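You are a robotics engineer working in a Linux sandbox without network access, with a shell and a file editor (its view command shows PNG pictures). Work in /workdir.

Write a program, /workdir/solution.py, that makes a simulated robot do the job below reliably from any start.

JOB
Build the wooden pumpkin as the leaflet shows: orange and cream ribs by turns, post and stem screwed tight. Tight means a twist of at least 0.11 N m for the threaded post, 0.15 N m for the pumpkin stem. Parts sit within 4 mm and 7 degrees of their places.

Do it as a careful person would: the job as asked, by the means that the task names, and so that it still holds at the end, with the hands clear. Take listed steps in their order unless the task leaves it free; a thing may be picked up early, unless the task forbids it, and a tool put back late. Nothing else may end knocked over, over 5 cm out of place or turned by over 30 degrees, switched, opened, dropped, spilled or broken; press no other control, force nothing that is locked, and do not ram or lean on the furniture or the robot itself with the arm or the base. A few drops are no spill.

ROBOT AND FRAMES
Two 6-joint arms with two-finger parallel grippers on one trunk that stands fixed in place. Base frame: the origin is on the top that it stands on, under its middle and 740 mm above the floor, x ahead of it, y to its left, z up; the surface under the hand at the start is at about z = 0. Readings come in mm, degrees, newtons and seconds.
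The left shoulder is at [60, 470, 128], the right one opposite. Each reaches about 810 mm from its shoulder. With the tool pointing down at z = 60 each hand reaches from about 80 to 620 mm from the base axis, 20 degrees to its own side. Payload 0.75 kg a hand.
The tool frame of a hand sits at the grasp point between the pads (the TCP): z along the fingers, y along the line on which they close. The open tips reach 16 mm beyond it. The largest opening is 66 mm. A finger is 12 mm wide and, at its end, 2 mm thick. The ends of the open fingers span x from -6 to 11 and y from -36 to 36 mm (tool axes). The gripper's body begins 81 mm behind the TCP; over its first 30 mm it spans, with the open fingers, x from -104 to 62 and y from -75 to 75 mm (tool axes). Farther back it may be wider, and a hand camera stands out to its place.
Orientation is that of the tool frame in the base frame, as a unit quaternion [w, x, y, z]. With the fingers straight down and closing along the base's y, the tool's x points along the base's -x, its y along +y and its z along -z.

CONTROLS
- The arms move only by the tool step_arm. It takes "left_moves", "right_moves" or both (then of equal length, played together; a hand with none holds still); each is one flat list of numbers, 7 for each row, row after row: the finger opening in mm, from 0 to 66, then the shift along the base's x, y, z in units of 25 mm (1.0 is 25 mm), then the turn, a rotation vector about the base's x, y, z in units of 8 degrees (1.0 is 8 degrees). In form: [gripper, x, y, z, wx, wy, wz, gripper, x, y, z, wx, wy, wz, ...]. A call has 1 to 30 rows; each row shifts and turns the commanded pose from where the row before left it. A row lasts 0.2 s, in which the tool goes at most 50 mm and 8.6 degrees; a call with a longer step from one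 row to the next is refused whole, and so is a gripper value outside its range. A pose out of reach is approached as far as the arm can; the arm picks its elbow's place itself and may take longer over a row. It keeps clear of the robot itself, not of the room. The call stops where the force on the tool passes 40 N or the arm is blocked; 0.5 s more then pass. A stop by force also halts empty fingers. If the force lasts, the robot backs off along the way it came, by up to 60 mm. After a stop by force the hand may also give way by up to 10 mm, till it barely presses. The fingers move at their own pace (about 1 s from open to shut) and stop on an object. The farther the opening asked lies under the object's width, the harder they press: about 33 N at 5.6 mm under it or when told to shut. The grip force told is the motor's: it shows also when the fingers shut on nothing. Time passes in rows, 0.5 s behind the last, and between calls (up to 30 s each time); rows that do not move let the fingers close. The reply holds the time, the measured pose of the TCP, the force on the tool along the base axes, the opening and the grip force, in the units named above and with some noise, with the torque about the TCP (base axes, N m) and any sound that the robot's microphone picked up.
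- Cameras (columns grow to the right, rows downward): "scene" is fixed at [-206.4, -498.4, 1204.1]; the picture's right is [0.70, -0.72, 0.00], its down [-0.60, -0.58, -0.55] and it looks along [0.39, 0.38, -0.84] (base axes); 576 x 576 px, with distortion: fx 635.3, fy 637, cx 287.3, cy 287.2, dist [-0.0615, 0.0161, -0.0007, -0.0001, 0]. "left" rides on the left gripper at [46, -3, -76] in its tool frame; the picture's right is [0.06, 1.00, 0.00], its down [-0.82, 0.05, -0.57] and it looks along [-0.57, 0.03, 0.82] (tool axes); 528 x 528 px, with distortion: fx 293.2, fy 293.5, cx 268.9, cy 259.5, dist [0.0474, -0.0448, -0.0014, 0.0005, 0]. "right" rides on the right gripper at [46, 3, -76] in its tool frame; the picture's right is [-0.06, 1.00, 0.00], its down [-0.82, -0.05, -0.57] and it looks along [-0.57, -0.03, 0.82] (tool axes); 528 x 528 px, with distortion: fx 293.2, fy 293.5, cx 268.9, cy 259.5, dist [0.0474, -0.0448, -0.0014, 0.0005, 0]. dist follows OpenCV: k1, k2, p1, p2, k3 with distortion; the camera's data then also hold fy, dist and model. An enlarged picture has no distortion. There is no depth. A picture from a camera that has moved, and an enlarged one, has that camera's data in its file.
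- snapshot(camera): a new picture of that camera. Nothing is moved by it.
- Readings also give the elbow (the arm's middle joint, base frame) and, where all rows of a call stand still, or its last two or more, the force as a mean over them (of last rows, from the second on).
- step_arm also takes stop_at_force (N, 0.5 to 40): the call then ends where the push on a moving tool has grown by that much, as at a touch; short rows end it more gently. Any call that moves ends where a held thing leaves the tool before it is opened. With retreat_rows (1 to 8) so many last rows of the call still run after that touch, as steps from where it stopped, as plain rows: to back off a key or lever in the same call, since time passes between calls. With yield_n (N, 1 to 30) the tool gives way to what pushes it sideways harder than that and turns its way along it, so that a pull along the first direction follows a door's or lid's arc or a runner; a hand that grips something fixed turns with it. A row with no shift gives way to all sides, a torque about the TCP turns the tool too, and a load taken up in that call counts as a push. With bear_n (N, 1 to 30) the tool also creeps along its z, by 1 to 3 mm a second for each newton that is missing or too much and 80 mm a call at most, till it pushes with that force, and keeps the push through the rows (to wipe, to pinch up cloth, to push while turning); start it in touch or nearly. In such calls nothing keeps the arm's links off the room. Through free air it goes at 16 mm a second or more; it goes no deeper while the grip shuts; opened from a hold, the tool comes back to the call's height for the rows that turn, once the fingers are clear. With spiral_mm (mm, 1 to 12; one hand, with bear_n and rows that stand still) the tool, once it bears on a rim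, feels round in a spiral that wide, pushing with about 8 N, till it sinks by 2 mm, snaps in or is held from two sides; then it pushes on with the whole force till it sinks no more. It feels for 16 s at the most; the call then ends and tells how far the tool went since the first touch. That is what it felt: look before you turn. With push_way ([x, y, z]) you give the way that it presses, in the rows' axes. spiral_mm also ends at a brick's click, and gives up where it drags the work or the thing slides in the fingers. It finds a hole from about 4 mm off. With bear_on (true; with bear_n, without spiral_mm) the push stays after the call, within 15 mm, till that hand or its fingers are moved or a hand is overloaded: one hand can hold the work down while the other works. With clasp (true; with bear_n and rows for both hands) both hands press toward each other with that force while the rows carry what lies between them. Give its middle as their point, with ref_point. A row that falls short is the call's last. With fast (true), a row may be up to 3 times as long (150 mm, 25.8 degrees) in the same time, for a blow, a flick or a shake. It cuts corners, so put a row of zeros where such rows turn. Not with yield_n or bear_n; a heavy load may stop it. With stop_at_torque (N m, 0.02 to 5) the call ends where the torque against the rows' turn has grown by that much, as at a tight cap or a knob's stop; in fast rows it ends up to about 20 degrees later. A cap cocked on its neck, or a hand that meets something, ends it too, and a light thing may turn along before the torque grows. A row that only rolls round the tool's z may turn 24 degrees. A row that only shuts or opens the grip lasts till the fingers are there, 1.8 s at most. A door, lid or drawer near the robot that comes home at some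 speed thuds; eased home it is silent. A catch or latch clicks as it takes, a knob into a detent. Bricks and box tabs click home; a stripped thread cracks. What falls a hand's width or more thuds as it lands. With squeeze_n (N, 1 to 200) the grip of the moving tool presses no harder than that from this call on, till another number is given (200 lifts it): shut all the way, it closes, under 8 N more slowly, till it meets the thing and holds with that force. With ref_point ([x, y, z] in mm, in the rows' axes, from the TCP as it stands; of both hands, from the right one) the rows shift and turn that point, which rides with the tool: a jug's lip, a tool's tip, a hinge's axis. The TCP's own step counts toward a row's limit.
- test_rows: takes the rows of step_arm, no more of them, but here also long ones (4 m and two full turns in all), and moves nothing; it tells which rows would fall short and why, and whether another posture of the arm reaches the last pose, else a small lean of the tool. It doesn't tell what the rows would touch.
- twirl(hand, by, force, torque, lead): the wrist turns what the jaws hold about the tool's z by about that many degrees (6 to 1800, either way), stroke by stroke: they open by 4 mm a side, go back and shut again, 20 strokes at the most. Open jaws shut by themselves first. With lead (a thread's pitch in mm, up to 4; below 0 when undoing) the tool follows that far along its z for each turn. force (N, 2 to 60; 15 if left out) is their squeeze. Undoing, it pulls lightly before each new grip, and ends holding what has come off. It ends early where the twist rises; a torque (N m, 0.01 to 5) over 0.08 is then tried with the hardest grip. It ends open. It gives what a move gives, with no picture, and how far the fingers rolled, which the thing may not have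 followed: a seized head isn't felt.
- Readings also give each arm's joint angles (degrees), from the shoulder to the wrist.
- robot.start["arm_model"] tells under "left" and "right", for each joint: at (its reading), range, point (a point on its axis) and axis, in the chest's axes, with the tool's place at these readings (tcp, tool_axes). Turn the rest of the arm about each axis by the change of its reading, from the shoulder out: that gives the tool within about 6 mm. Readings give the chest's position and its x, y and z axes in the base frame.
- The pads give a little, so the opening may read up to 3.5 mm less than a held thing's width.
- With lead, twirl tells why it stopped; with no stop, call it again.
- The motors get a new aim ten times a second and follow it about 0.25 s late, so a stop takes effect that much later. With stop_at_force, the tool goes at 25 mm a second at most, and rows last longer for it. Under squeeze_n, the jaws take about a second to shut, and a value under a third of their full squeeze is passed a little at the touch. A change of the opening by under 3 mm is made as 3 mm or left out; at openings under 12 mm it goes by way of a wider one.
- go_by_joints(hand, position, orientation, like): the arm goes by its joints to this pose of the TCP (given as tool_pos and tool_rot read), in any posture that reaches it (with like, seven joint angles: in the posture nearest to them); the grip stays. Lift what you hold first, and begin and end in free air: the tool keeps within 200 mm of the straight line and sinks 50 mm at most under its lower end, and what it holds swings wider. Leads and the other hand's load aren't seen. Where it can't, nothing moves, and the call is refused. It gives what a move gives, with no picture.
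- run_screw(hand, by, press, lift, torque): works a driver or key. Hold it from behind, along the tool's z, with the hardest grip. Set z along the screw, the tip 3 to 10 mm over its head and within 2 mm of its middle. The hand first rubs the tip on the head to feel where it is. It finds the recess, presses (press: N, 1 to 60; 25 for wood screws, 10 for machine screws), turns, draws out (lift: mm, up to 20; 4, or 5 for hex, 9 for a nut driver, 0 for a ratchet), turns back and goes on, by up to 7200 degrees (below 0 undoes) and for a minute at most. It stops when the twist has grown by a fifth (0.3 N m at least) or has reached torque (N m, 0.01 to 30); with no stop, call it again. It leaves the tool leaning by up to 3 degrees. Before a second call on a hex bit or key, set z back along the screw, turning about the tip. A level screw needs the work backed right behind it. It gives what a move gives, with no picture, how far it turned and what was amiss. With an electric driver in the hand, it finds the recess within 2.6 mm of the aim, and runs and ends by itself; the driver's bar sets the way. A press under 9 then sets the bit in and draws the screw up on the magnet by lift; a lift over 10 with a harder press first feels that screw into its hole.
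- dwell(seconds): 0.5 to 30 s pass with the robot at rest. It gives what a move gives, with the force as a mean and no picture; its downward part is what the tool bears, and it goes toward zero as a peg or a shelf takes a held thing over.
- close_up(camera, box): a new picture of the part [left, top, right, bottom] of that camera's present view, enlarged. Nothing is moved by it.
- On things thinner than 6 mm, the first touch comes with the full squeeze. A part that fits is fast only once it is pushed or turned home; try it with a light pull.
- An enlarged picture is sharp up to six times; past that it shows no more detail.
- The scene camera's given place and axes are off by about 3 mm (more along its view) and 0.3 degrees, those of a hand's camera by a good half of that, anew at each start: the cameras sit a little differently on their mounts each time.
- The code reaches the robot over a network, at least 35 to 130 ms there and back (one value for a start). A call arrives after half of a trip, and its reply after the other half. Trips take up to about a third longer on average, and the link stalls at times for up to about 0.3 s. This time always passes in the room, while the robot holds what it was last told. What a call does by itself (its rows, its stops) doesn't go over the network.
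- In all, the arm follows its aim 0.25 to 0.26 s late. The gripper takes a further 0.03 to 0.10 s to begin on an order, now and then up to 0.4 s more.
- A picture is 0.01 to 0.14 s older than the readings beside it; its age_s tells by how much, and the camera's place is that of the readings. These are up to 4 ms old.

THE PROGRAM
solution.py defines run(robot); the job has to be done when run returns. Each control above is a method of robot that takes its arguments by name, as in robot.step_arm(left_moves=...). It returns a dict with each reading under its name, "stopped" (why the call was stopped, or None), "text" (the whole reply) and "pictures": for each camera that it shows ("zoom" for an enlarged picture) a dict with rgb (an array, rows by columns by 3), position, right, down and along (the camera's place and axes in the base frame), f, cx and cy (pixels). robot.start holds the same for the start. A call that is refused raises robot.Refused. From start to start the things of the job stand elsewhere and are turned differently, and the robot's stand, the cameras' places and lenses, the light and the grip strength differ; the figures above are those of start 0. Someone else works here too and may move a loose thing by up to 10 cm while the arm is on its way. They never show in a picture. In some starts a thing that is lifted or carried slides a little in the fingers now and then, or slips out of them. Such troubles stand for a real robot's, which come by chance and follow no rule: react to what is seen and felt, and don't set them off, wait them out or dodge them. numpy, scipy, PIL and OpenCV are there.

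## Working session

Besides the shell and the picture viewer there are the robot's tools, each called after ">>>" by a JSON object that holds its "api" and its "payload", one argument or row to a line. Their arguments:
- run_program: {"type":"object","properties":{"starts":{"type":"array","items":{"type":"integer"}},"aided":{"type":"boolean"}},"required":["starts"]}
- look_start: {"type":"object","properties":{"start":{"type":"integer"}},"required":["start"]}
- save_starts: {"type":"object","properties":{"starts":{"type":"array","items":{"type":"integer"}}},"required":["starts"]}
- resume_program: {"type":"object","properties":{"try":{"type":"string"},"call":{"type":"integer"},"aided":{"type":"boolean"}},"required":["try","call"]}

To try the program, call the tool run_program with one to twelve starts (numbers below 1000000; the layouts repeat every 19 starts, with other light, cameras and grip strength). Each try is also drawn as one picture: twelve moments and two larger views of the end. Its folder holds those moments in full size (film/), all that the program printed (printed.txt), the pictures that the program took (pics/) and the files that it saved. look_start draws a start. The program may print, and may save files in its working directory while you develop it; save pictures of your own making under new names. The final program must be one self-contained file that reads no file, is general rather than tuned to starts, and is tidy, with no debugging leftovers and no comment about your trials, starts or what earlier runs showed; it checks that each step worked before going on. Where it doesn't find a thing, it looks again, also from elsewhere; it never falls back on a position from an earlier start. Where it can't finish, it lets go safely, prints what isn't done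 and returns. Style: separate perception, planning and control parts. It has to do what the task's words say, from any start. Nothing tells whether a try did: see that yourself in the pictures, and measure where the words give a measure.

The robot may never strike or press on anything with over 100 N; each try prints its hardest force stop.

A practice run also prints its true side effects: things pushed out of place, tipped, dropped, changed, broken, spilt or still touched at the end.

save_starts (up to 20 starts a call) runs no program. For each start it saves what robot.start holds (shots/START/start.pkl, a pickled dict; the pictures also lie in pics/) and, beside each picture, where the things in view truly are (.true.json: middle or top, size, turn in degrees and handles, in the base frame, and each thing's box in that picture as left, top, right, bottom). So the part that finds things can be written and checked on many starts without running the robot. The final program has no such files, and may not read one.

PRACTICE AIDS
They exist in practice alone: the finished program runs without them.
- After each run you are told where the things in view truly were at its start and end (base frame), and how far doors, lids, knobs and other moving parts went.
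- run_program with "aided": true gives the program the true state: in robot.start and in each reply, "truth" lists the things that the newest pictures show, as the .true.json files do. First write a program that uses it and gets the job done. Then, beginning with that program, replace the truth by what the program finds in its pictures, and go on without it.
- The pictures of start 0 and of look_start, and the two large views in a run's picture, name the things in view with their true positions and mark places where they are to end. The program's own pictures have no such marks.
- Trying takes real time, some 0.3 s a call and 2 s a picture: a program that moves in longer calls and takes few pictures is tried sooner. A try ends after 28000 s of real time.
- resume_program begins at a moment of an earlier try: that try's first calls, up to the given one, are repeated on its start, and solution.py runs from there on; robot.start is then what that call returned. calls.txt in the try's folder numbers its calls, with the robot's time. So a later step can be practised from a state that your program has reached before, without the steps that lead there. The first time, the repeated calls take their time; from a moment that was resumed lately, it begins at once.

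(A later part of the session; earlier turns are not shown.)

>>> {"api": "run_program", "payload": {
  "starts": [2008,2001,2009,2006],
  "aided": true
}}

```text
start 2008: the program ran to its end; ended at 1915 s after 1552 calls; force stops 0; side effects: none; picture: runs/079_start2008/film.png
truly, at the start (base frame, mm): round pumpkin base middle [215.0, -22.0, 19.0], turned -99.0 degrees; orange rib middle [389.0, 449.0, 78.0], turned -155.0 degrees; cream rib middle [427.0, 369.0, 78.0], turned -155.0 degrees; orange rib middle [408.0, 409.0, 78.0], turned -155.0 degrees; cream rib middle [478.0, -256.0, 78.0], turned -152.0 degrees; orange rib middle [457.0, -217.0, 78.0], turned -152.0 degrees; cream rib middle [446.0, 329.0, 78.0], turned -155.0 degrees; orange rib middle [499.0, -295.0, 78.0], turned -152.0 degrees; cream rib middle [519.0, -334.0, 78.0], turned -152.0 degrees; green crown middle [372.0, 173.0, 11.0], turned -118.0 degrees; wooden leaf middle [138.0, -204.0, 43.0], turned -174.0 degrees; wooden leaf middle [143.0, -247.0, 43.0], turned -174.0 degrees; threaded post middle [458.0, 287.0, 81.0], turned 115.0 degrees; pumpkin stem middle [371.0, -104.0, 22.0], turned 93.0 degrees; short rib rack middle [482.0, -279.0, 11.0], turned -62.0 degrees; long rib rack middle [421.0, 366.0, 11.0], turned -65.0 degrees
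truly, at the end (base frame, mm): round pumpkin base middle [216.0, -25.0, 19.0], turned -101.0 degrees; orange rib middle [181.0, 28.0, 80.0], turned 124.0 degrees; cream rib middle [154.0, -13.0, 80.0], turned 169.0 degrees; orange rib middle [269.0, 11.0, 80.0], turned 34.0 degrees; cream rib middle [204.0, -87.0, 80.0], turned -101.0 degrees; orange rib middle [252.0, -77.0, 80.0], turned -56.0 degrees; cream rib middle [228.0, 37.0, 80.0], turned 79.0 degrees; orange rib middle [164.0, -60.0, 80.0], turned -147.0 degrees; cream rib middle [278.0, -37.0, 80.0], turned -10.0 degrees; green crown middle [216.0, -24.0, 153.0], turned -56.0 degrees; wooden leaf middle [192.0, 13.0, 184.0], turned 124.0 degrees; wooden leaf middle [240.0, -61.0, 184.0], turned -57.0 degrees; threaded post middle [216.0, -25.0, 99.0], turned 38.0 degrees; pumpkin stem middle [216.0, -25.0, 186.0], turned 38.0 degrees; leaf pane middle [280.0, -889.0, 66.0], turned 0.0 degrees; leaf pane middle [280.0, -937.0, 66.0], turned 0.0 degrees
BUILT

start 2001: the program ran to its end; ended at 576 s after 355 calls; force stops 0; side effects: none; picture: runs/079_start2001/film.png
truly, at the start (base frame, mm): round pumpkin base middle [229.0, -83.0, 19.0], turned -93.0 degrees; orange rib middle [371.0, 407.0, 78.0], turned -157.0 degrees; cream rib middle [406.0, 326.0, 78.0], turned -157.0 degrees; orange rib middle [389.0, 367.0, 78.0], turned -157.0 degrees; cream rib middle [441.0, -277.0, 78.0], turned -141.0 degrees; orange rib middle [414.0, -243.0, 78.0], turned -141.0 degrees; cream rib middle [424.0, 286.0, 78.0], turned -157.0 degrees; orange rib middle [469.0, -311.0, 78.0], turned -141.0 degrees; cream rib middle [497.0, -345.0, 78.0], turned -141.0 degrees; green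 crown middle [233.0, 145.0, 11.0], turned -88.0 degrees; wooden leaf middle [236.0, -332.0, 43.0], turned -149.0 degrees; threaded post middle [435.0, 243.0, 81.0], turned 113.0 degrees; pumpkin stem middle [245.0, -214.0, 22.0], turned 88.0 degrees; long rib rack middle [400.0, 324.0, 11.0], turned -67.0 degrees; leaf block middle [245.0, -301.0, 11.0], turned -59.0 degrees; short rib rack middle [450.0, -298.0, 11.0], turned -51.0 degrees
truly, at the end (base frame, mm): round pumpkin base middle [229.0, -83.0, 19.0], turned -93.0 degrees; orange rib middle [377.0, 393.0, 78.0], turned -157.0 degrees; cream rib middle [411.0, 311.0, 78.0], turned -157.0 degrees; orange rib middle [393.0, 354.0, 78.0], turned -157.0 degrees; cream rib middle [441.0, -277.0, 78.0], turned -141.0 degrees; cream rib middle [427.0, 275.0, 78.0], turned -157.0 degrees; orange rib middle [469.0, -311.0, 78.0], turned -141.0 degrees; cream rib middle [497.0, -345.0, 78.0], turned -141.0 degrees; green crown middle [233.0, 145.0, 11.0], turned -88.0 degrees; wooden leaf middle [214.0, -294.0, 43.0], turned -149.0 degrees; threaded post middle [444.0, 255.0, 88.0], turned 105.0 degrees; pumpkin stem middle [245.0, -214.0, 22.0], turned 88.0 degrees; turkey wing middle [267.0, 820.0, 27.0], turned -180.0 degrees; long rib rack middle [404.0, 311.0, 11.0], turned -67.0 degrees; leaf pane middle [280.0, -939.0, 66.0], turned 0.0 degrees; turkey feet middle [386.0, 830.0, 25.0], turned -90.0 degrees
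NOT DONE: the post, orange rib 1, orange rib 2, orange rib 3, orange rib 4, cream rib 1, cream rib 2, cream rib 3, cream rib 4, the crown, the stem, lining up the crown, leaf 1, leaf 2, the last look

start 2009: the program ran to its end; ended at 1765 s after 1456 calls; force stops 0; side effects: none; picture: runs/079_start2009/film.png
truly, at the start (base frame, mm): round pumpkin base middle [191.0, -55.0, 19.0], turned -65.0 degrees; orange rib middle [418.0, 409.0, 78.0], turned 149.0 degrees; cream rib middle [373.0, 334.0, 78.0], turned 149.0 degrees; orange rib middle [396.0, 372.0, 78.0], turned 149.0 degrees; cream rib middle [517.0, -235.0, 78.0], turned -175.0 degrees; orange rib middle [513.0, -192.0, 78.0], turned -175.0 degrees; cream rib middle [351.0, 296.0, 78.0], turned 149.0 degrees; orange rib middle [521.0, -279.0, 78.0], turned -175.0 degrees; cream rib middle [525.0, -323.0, 78.0], turned -175.0 degrees; green crown middle [244.0, 136.0, 11.0], turned -98.0 degrees; wooden leaf middle [151.0, -233.0, 43.0], turned 169.0 degrees; wooden leaf middle [142.0, -276.0, 43.0], turned 169.0 degrees; threaded post middle [322.0, 262.0, 81.0], turned 59.0 degrees; pumpkin stem middle [240.0, -229.0, 22.0], turned 103.0 degrees; long rib rack middle [368.0, 337.0, 11.0], turned -121.0 degrees; short rib rack middle [512.0, -258.0, 11.0], turned -85.0 degrees
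truly, at the end (base frame, mm): round pumpkin base middle [191.0, -54.0, 19.0], turned -65.0 degrees; orange rib middle [131.0, -33.0, 80.0], turned 160.0 degrees; cream rib middle [164.0, 3.0, 80.0], turned 114.0 degrees; orange rib middle [212.0, 5.0, 80.0], turned 70.0 degrees; cream rib middle [218.0, -111.0, 80.0], turned -65.0 degrees; orange rib middle [169.0, -114.0, 80.0], turned -109.0 degrees; cream rib middle [248.0, -27.0, 80.0], turned 25.0 degrees; orange rib middle [251.0, -76.0, 80.0], turned -20.0 degrees; cream rib middle [135.0, -83.0, 80.0], turned -155.0 degrees; green crown middle [190.0, -54.0, 153.0], turned 161.0 degrees; wooden leaf middle [149.0, -39.0, 184.0], turned 161.0 degrees; wooden leaf middle [232.0, -69.0, 184.0], turned -20.0 degrees; threaded post middle [191.0, -54.0, 99.0], turned -43.0 degrees; pumpkin stem middle [191.0, -54.0, 186.0], turned 108.0 degrees; leaf pane middle [280.0, -939.0, 66.0], turned 0.0 degrees; leaf pane middle [280.0, -987.0, 66.0], turned 0.0 degrees
BUILT

start 2006: the program ran to its end; ended at 1940 s after 1526 calls; force stops 0; side effects: none; picture: runs/079_start2006/film.png
truly, at the start (base frame, mm): round pumpkin base middle [252.0, -4.0, 19.0], turned -76.0 degrees; orange rib middle [429.0, 399.0, 78.0], turned 176.0 degrees; cream rib middle [423.0, 312.0, 78.0], turned 176.0 degrees; orange rib middle [426.0, 356.0, 78.0], turned 176.0 degrees; cream rib middle [560.0, -272.0, 78.0], turned -179.0 degrees; orange rib middle [560.0, -228.0, 78.0], turned -179.0 degrees; cream rib middle [419.0, 268.0, 78.0], turned 176.0 degrees; orange rib middle [561.0, -316.0, 78.0], turned -179.0 degrees; cream rib middle [562.0, -360.0, 78.0], turned -179.0 degrees; green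 crown middle [255.0, 207.0, 11.0], turned -126.0 degrees; wooden leaf middle [340.0, -223.0, 43.0], turned 177.0 degrees; wooden leaf middle [338.0, -267.0, 43.0], turned 177.0 degrees; threaded post middle [410.0, 224.0, 81.0], turned 86.0 degrees; pumpkin stem middle [256.0, -161.0, 22.0], turned 83.0 degrees; long rib rack middle [416.0, 312.0, 11.0], turned -94.0 degrees; leaf block middle [362.0, -246.0, 11.0], turned -93.0 degrees
truly, at the end (base frame, mm): round pumpkin base middle [252.0, -4.0, 19.0], turned -76.0 degrees; orange rib middle [198.0, 28.0, 80.0], turned 149.0 degrees; cream rib middle [314.0, 12.0, 80.0], turned 14.0 degrees; orange rib middle [285.0, 50.0, 80.0], turned 59.0 degrees; cream rib middle [268.0, -65.0, 80.0], turned -77.0 degrees; orange rib middle [307.0, -36.0, 80.0], turned -31.0 degrees; cream rib middle [237.0, 57.0, 80.0], turned 104.0 degrees; orange rib middle [220.0, -58.0, 80.0], turned -121.0 degrees; cream rib middle [191.0, -20.0, 80.0], turned -166.0 degrees; green crown middle [251.0, -4.0, 153.0], turned 148.0 degrees; wooden leaf middle [288.0, -28.0, 184.0], turned -32.0 degrees; wooden leaf middle [213.0, 18.0, 184.0], turned 149.0 degrees; threaded post middle [252.0, -4.0, 99.0], turned 83.0 degrees; pumpkin stem middle [252.0, -4.0, 186.0], turned 70.0 degrees; leaf pane middle [330.0, -889.0, 66.0], turned 0.0 degrees; leaf pane middle [330.0, -937.0, 66.0], turned 0.0 degrees
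BUILT
```

```bash
cd /workdir && for d in runs/079_*; do echo "== $d"; grep -E "^S |^Trouble" $d/log.txt | grep -v "sticks in" | cut -c1-90 | tr '\n' ';'; echo; done
```

```text
== runs/079_start2001
S post 88.0 [-5. -4.] (6, 46.0) 20.2 ;Trouble: the post is not where it was.;Trouble: the post is not where it was.;Trouble: no hand can take the post to its place.;Trouble: the post is not where it was.;Trouble: the post is not where it was.;Trouble: the post is not where it was.;
== runs/079_start2006
S post 88.0 [-5.  4.] (8, 53.0) 23.4 ;S post 88.0 - (0, 22.0) -2.1 ;S orange -88.0 [-6. -4.] (7, 51.0) 25.4 ;S orange -88.0 - (0, 22.0) -1.5 ;S orange -44.0 [-6.  0.] (3, 50.0) 22.9 ;S orange -44.0 - (0, 22.0) -2.9 ;S orange -66.0 [-4.  4.] (4, 45.0) 23.3 ;S orange -66.0 - (0, 22.0) 1.4 ;S orange 22.0 [-6.  0.] (1, 48.0) 21.8 ;S orange 22.0 - (0, 22.0) -0.2 ;S cream  0.0 [-3.  0.] (0, 22.0) 0.7 ;S cream  44.0 [-7.  4.] (2, 50.0) 23.1 ;S cream  44.0 - (0, 22.0) -0.0 ;S cream  -22.0 [7. 0.] (0, 22.0) -3.5 ;S cream  66.0 [-6.  0.] (2, 50.0) 29.5 ;S cream  66.0 - (0, 22.0) 1.0 ;S leaf -22.0 [5. 0.] (0, 22.0) 0.7 ;S leaf 22.0 [-4.  0.] (0, 22.0) 1.6 ;
== runs/079_start2008
S post 88.0 [-6.  0.] (7, 48.0) 21.7 ;Trouble: the post is not where it was.;S orange -88.0 [-6.  4.] (5, 49.0) 23.6 ;S orange -88.0 - (0, 22.0) -1.9 ;S orange -44.0 [ 3. -4.] (9, 59.0) 25.6 ;S orange -44.0 - (0, 22.0) -1.6 ;S orange -66.0 [-7. -4.] (3, 50.0) 25.8 ;S orange -66.0 - (0, 22.0) 0.4 ;S orange 22.0 [-4. -4.] (0, 22.0) 4.1 ;S cream  0.0 [-6.  0.] (0, 22.0) 2.2 ;S cream  44.0 [-8.  4.] (4, 58.0) 24.3 ;S cream  44.0 - (0, 22.0) -0.9 ;S cream  -22.0 [ 5. -4.] (0, 22.0) 0.7 ;S cream  66.0 [ 4. -4.] (10, 57.0) 28.4 ;S cream  66.0 - (0, 22.0) 1.2 ;S leaf -22.0 [-6.  4.] (4, 52.0) 26.6 ;S leaf -22.0 - (0,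 22.0) -2.5 ;S leaf 22.0 [ 4. -4.] (0, 22.0) -0.1 ;
== runs/079_start2009
S post 88.0 [-7. -4.] (7, 48.0) 20.1 ;S post 88.0 - (0, 22.0) 1.3 ;S orange -88.0 [7. 0.] (0, 22.0) 0.5 ;S orange -44.0 [-5.  0.] (2, 48.0) 23.1 ;S orange -44.0 - (0, 22.0) -0.4 ;S orange -66.0 [8. 0.] (0, 22.0) -0.3 ;S orange 22.0 [-3.  0.] (0, 22.0) 0.7 ;S cream  0.0 [-6.  4.] (0, 22.0) -0.1 ;S cream  44.0 [-7.  4.] (3, 52.0) 24.2 ;S cream  44.0 - (0, 22.0) -0.4 ;S cream  -22.0 [ 8. -4.] (0, 22.0) 0.9 ;S cream  66.0 [-7.  4.] (2, 54.0) 32.0 ;S cream  66.0 - (0, 22.0) 2.4 ;S leaf -22.0 [-6. -4.] (2, 52.0) 27.3 ;S leaf -22.0 - (0, 22.0) 0.5 ;S leaf 22.0 [-6.  0.] (0, 22.0) 0.9 ;
```

```bash
cd /workdir && grep -n "" runs/079_start2001/log.txt | sed -n '/pick post/,$p' | cut -c1-210 | head -110
```

```text
131:[ 46   123s cpu  23] pick post
132:[ 48   129s cpu  23]   fit f0048_56 rack:0.92 rib:0.00 rib:0.00 rib:0.54 rib:0.84 post:0.83 | long rack[ 1.   0.7 -0.  -0.   0.   0.5] left[-0.7 -0.  -0.9  0.   0.4  0. ]
133:[ 52   139s cpu  23]   fit f0052_57 rack:0.85 rib:0.00 rib:0.73 rib:0.80 rib:0.90 post:0.73 | orange rib[-0.2  0.2 -0.3  0.7 -0.2 -0.3] cream rib[-0.2 -0.1  1.  -0.2 -0.3  0.6]
134:[ 60   148s cpu  23]    took 18.5 22.2
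135:[ 61   150s cpu  23]       TRUE threaded post (443, 238, 85, 111, 7)
136:[ 63   152s cpu  23]       TRUE threaded post (443, 239, 89, 111, 7)
137:[ 64   153s cpu  23]       TRUE threaded post (443, 238, 92, 111, 6)
138:[ 65   154s cpu  23]       TRUE threaded post (443, 237, 94, 111, 6)
139:[ 66   155s cpu  23]       TRUE threaded post (443, 236, 98, 111, 5)
140:[ 67   156s cpu  23]       TRUE threaded post (443, 236, 101, 110, 5)
141:[ 68   158s cpu  23]       TRUE threaded post (442, 236, 108, 110, 5)
142:[ 70   158s cpu  23]   fit f0070_58 rack:0.92/0.74 | long rack[-1.1  8.4 10.6  6.3 -0.5 -0.5] left[ 1.7  0.4  0.9 -0.1  0.5  0. ]
143:[ 70   158s cpu  23]   fit f0070_59 rack:0.92/0.74 | long rack[-1.   8.4 -4.4  6.3 -0.5 -0.5] left[ 1.7  0.4  0.9 -0.1  0.5  0. ]
144:[ 70   158s cpu  23]   fit f0070_60 rack:0.39/0.74 | long rack[ 0.   6.8 -8.6  0.2 -0.5 -0.1] left[ 1.1  0.8  0.4 -0.4  0.5  0.6]
145:[ 70   158s cpu  23]    RISE long rack 20.2
146:S post 88.0 [-5. -4.] (6, 46.0) 20.2 
147:[ 71   160s cpu  23]       TRUE threaded post (445, 232, 98, 109, 5)
148:[ 73   162s cpu  23]       TRUE threaded post (445, 234, 96, 109, 6)
149:[ 73   162s cpu  23] release left
150:[ 75   164s cpu  23]       TRUE threaded post (448, 249, 90, 106, 17)
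151:[ 76   166s cpu  23] TROUBLE in pick : the post sticks in the long rack
152:Trouble: the post sticks in the long rack.
153:[ 76   166s cpu  23] recover
154:[ 76   166s cpu  23] withdraw left
155:[ 77   167s cpu  23] withdraw right
156:[ 78   172s cpu  24] take_stock
157:[ 79   172s cpu  24]   fit f0079_61 base:0.94 | 
158:[ 79   172s cpu  24]   rims f0079_61 base 576:[0.25 0.46 0.91] 0.9
159:[ 79   172s cpu  24]    confirm ['scene'] base 0.91  [213.26 -90.86  24.  ] 0
160:[ 80   172s cpu  24]   fit f0080_62 rack:0.26 rib:0.33 rib:0.57 rib:0.31 rib:0.34 post:0.35 | long rack[-3.  -3.   0.   0.   0.  -3.5] orange rib[ 0.1 -0.1  0.2  2.   0.6 -0.5] cream rib[ 0.   0.1 -0.2 -1.8
161:[ 80   172s cpu  24]    confirm ['scene'] long rack 0.0  [383.42 315.81  -0.  ] 0
162:[ 81   172s cpu  24]   fit f0081_63 crown:0.93 | 
163:[ 81   172s cpu  24]   rims f0081_63 crown 576:[0.9  1.08 1.17] 0.92
164:[ 81   172s cpu  24]    confirm ['scene'] crown 0.92  [217.06 137.6    0.  ] 0
165:[ 82   172s cpu  24]   fit f0082_64 stem:0.93 | stem[ 0.   0.   0.  -0.  -0.  18.7]
166:[ 82   172s cpu  24]    confirm ['scene'] stem 0.93  [ 229.52 -221.15    0.  ] 0
167:[ 84   172s cpu  29]   fit f0084_65 rack:0.88 rib:0.96 rib:0.95 rib:0.95 rib:0.93 post:0.32 | long rack[ 3.3  1.1 -0.   0.  -0.  -1.2] orange rib[ 0.1 -0.2 -0.  -1.9 -0.1  0.4] cream rib[ 0.1  0.1 -0.7 -1.9
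168:[ 84   172s cpu  29]    confirm ['scene'] long rack 0.82  [387.43 304.31  -0.  ] 0
169:[ 84   172s cpu  29]    ROUTE post [('left', 1.5, [0.0, 0.0, 114.0], 20)]
170:[ 84   172s cpu  29] pick post
171:[ 86   184s cpu  30]   fit f0086_66 rack:0.81 rib:0.00 rib:0.81 rib:0.87 rib:0.86 post:0.06 | long rack[ 1.3  0.3 -0.   0.   0.   0.4] cream rib[-0.   0.1  0.4 -0.7  0.8  0.1]
172:[ 86   184s cpu  30]   fit f0086_67 rack:0.80 rib:0.00 rib:0.81 rib:0.87 rib:0.87 post:0.04 | long rack[ 1.4  0.6 -0.  -0.   0.   0.6] cream rib[-0.   0.1  0.4 -0.9  0.8  0. ]
173:[ 88   186s cpu  30]   fit f0088_68 rack:0.78 rib:0.00 rib:0.77 rib:0.84 rib:0.86 post:0.12 | long rack[ 0.9 -0.3 -0.   0.   0.   0.2] orange rib[ 0.  -0.1 -0.   0.2  0.5  1. ] cream rib[-0.1  0.2  0.1 -1.3
174:[ 88   186s cpu  30]   fit f0088_69 rack:0.78 rib:0.00 rib:0.79 rib:0.82 rib:0.87 post:0.12 | long rack[ 1.  -0.1 -0.   0.   0.   0.4] orange rib[ 0.  -0.1 -0.   0.2  0.5  0.9] cream rib[-0.1  0.1  0.1 -1.5
175:[ 88   186s cpu  30] TROUBLE in pick : the post is not where it was
176:Trouble: the post is not where it was.
177:[ 88   186s cpu  30] recover
178:[ 88   186s cpu  30] withdraw left
179:[ 89   188s cpu  30] withdraw right
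180:[ 90   193s cpu  30] take_stock
181:[ 91   193s cpu  30]   fit f0091_70 base:0.94 | 
182:[ 91   193s cpu  30]   rims f0091_70 base 576:[0.25 0.46 0.91] 0.9
183:[ 91   193s cpu  30]    confirm ['scene'] base 0.91  [213.24 -90.87  24.  ] 0
184:[ 92   193s cpu  30]   fit f0092_71 rack:0.92 rib:0.96 rib:0.95 rib:0.95 rib:0.93 | orange rib[ 0.2 -0.2 -0.1 -1.3  0.   0.4] cream rib[-0.   0.1  0.1 -1.5 -0.1  0.2]
185:[ 92   193s cpu  30]    confirm ['scene'] long rack 0.94  [387.54 304.36  -0.  ] 0
186:[ 93   193s cpu  30]   fit f0093_72 crown:0.92 | 
187:[ 93   193s cpu  30]   rims f0093_72 crown 576:[0.89 1.06 1.15] 0.92
188:[ 93   193s cpu  30]    confirm ['scene'] crown 0.92  [217.04 137.6    0.  ] 0
189:[ 94   193s cpu  31]   fit f0094_73 stem:0.93 | stem[ 0.1  0.1 -0.  -0.  -0.  10.6]
190:[ 94   193s cpu  31]    confirm ['scene'] stem 0.93  [ 229.56 -221.05    0.  ] 0
191:[ 96   193s cpu  31]   fit f0096_74 rack:0.83 rib:0.95 rib:0.95 rib:0.95 rib:0.92 post:0.40 | 
192:[ 97   193s cpu  31]   fit f0097_75 post:0.68 | post[ -0.    3.1 -22.6   0.9  -0.   -0. ]
193:[ 97   193s cpu  31]   fit f0097_76 post:0.56 | post[-0.   0.8 19.6  2.  -0.   0. ]
194:[ 97   193s cpu  31]   fit f0097_77 post:0.64 | post[-0.  -1.  16.1  0.4  0.   0. ]
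195:[ 97   193s cpu  31]   fit f0097_78 post:0.65 | post[ -0.    2.  -21.2   0.4  -0.   -0. ]
196:[ 97   193s cpu  31]   fit f0097_79 post:0.57 | post[ -0.    1.4 -21.7   0.4  -0.   -0. ]
197:[ 97   193s cpu  31]   fit f0097_80 post:0.52 | post[-0.  -0.8 25.9 -1.2 -0.   0. ]
198:[ 97   193s cpu  31]    confirm ['scene'] post 0.66  [597.14 459.9   10.  ] 90
199:[101   201s cpu  32]   fit f0101_81 rack:0.83 rib:0.95 rib:0.95 rib:0.95 rib:0.92 post:0.40 | orange rib[ 0.2 -0.2 -0.1 -0.7 -0.1  0.4] cream rib[-0.   0.1  0.1 -0.8 -0.1  0.3]
200:[102   201s cpu  32]   fit f0102_82 post:0.60 | post[ -0.    2.5 -16.1   0.9   0.   -0. ]
201:[102   201s cpu  32]   fit f0102_83 post:0.52 | post[-0.  -0.3 19.7 -0.3 -0.   0. ]
202:[102   201s cpu  32]   fit f0102_84 post:0.63 | post[ -0.    1.5 -24.3   0.7  -0.    0. ]
203:[102   201s cpu  32]   fit f0102_85 post:0.47 | post[-0.  -1.  27.3 -1.3 -0.   0. ]
204:[102   201s cpu  32]    confirm ['scene'] post 0.59  [582.64 439.92  10.  ] 90
205:[106   209s cpu  33]   fit f0106_86 rack:0.82 rib:0.95 rib:0.95 rib:0.95 rib:0.93 post:0.42 | orange rib[ 0.2 -0.2 -0.1 -0.9 -0.1  0.4] cream rib[-0.   0.1  0.2 -1.1 -0.1  0.3]
206:[107   209s cpu  33]   fit f0107_87 post:0.48 | post[ -0.   -0.2 -20.6   0.2  -0.   -0. ]
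207:[107   209s cpu  33]   fit f0107_88 post:0.62 | post[-0.  -0.6 19.7  0.9 -0.   0. ]
208:[107   209s cpu  33]    confirm ['scene'] post 0.56  [497.71 324.89  10.  ] 90
209:[110   215s cpu  33]   fit f0110_89 rack:0.92 rib:0.80 rib:0.84 rib:0.84 rib:0.78 post:0.37 | long rack[ 0.2 -0.6 -0.   0.  -0.   0.6] orange rib[ 0.1  0.4  0.4 -1.1 -0.2 -0.1] cream rib[ 0.1  0.1  0.4 -1.5
210:[113   215s cpu  35]   fit f0113_90 post:0.18/0.51 | post[-1.2  0.3 -1.1  0.1  1.9  0. ]
211:[113   215s cpu  35]   fit f0113_91 post:0.32/0.52 | post[-0.1 -0.6 -0.6 -1.4 -0.9 -0. ]
212:[113   215s cpu  35]    confirm ['left', 'scene'] post 0.0 askew [497.71 324.89  10.  ] 90
213:[116   221s cpu  35]   fit f0116_92 rack:0.00 rib:0.00 rib:0.00 rib:0.00 rib:0.00 post:0.00 | 
214:[120   221s cpu  40]   fit f0120_93 post:0.00/0.67 | post[-0.1 -1.4 -0.2 -1.1 -3.2  0. ]
215:[120   221s cpu  40]   fit f0120_94 post:0.00/0.65 | post[-1.5  0.1 -1.9 -0.9  0.8 -0. ]
216:[120   221s cpu  40]    confirm ['left', 'scene'] post 0.0 askew [497.71 324.89  10.  ] 90
217:[124   237s cpu  41]   fit f0124_95 rack:0.00 rib:0.00 rib:0.00 rib:0.00 rib:0.00 post:0.00 | 
218:[128   237s cpu  46]   fit f0128_96 post:0.00/0.59 | post[-0.1 -2.1  1.1 -0.9 -2.4  0. ]
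219:[128   237s cpu  46]   fit f0128_97 post:0.00/0.59 | post[-1.8  0.9 -2.5 -0.7 -0.5 -0. ]
220:[128   237s cpu  46]   fit f0128_98 post:0.00/0.63 | post[-1.7 -1.9  2.  -1.6 -6.1  0. ]
221:[128   237s cpu  46]   fit f0128_99 post:0.00/0.64 | post[-5.2 -0.1 -2.8 -1.3  0.6 -0. ]
222:[128   237s cpu  46]    confirm ['right', 'scene'] post 0.0 askew [497.71 324.89  10.  ] 90
223:[131   247s cpu  47]   fit f0131_100 rack:0.62 rib:0.00 rib:0.00 rib:0.00 rib:0.00 post:0.11 | long rack[ 1.5 -0.2  0.   0.   0.   0.7]
224:[133   247s cpu  47]   fit f0133_101 post:0.25/0.00 | post[-0.   0.1 -3.3 -1.7 -0.  -0. ]
225:[133   247s cpu  47]   fit f0133_102 post:0.29/0.00 | post[0.  0.4 2.3 0.7 0.  0. ]
226:[133   247s cpu  47]   fit f0133_103 post:0.22/0.20 | post[-0.  -6.   2.4 -3.7  0.   0. ]
227:[133   247s cpu  47]   fit f0133_104 post:0.34/0.00 | post[-0.  -4.2 -1.8 -5.  -0.   0. ] left[ 1.2 -0.2  0.   0.1  0.6  0.1]
228:[133   247s cpu  47]   fit f0133_105 post:0.23/0.03 | post[ 0.  -3.9  1.5 -1.8 -0.   0. ]
229:[133   247s cpu  47]    confirm ['left', 'scene'] post 0.0  [497.71 324.89  10.  ] 90
230:[137   247s cpu  53]   fit f0137_106 post:0.09/0.84 | post[ 0.8 -9.2 -1.2 -4.2  0.  -0. ] left[ 0.8  1.2 -0.5 -0.6  0.1  0.2] cam[ 0.  -0.  -0.7  0.   0.   0. ]
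231:[137   247s cpu  53]   fit f0137_107 post:0.15/0.77 | post[-2.3 -4.3  3.  -7.4  0.1  0. ] left[-1.1 -0.1  0.1  0.1 -0.2  0.1]
232:[137   247s cpu  53]   fit f0137_108 post:0.15/0.79 | post[-1.3  5.3  1.8  7.7  5.8 -0. ] left[-1.  -0.1  0.3 -0.  -0.3  0.1]
233:[137   247s cpu  53]   fit f0137_109 post:0.16/0.85 | post[ 5.3  8.5 -0.5  3.9 -2.7  0. ] left[ 0.9  1.2 -0.5 -0.6  0.1  0.2]
234:[137   247s cpu  53]   fit f0137_110 post:0.30/0.78 | post[ 1.4 -2.   0.4 -4.6 -2.8 -0. ]
235:[137   247s cpu  53]   fit f0137_111 post:0.12/0.80 | post[-1.7 -4.4 -0.3 -2.8  1.6  0. ]
236:[137   247s cpu  53]   fit f0137_112 post:0.38/0.76 | post[-1.9 -2.3  0.5 -1.  -0.5 -0. ] left[-1.2  0.7  0.3 -0.1 -0.3  0.2]
237:[137   247s cpu  53]   fit f0137_113 post:0.20/0.82 | post[-2.4 -3.7 -1.9 -2.4  1.5  0. ] left[ 0.1  0.6 -0.3  0.  -0.   0. ]
238:[137   247s cpu  53]   fit f0137_114 post:0.40/0.77 | post[-0.3 -4.2 -0.4 -2.9 -2.1 -0. ] left[-1.4  0.4  0.5 -0.1 -0.3  0.2]
239:[137   247s cpu  53]   fit f0137_115 post:0.10/0.82 | post[-2.3 -6.   0.4 -1.9  0.7 -0. ] left[ 1.3  0.7 -0.  -0.9  0.1  0.3] cam[ 0.1 -0.  -0.9  0.   0.   0. ]
240:[137   247s cpu  53]   fit f0137_116 post:0.07/0.75 | post[ 3.1 -5.6 -1.  -3.6 -2.1  0. ] left[ 0.7  0.5  0.  -0.5 -0.1  0.2]
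```

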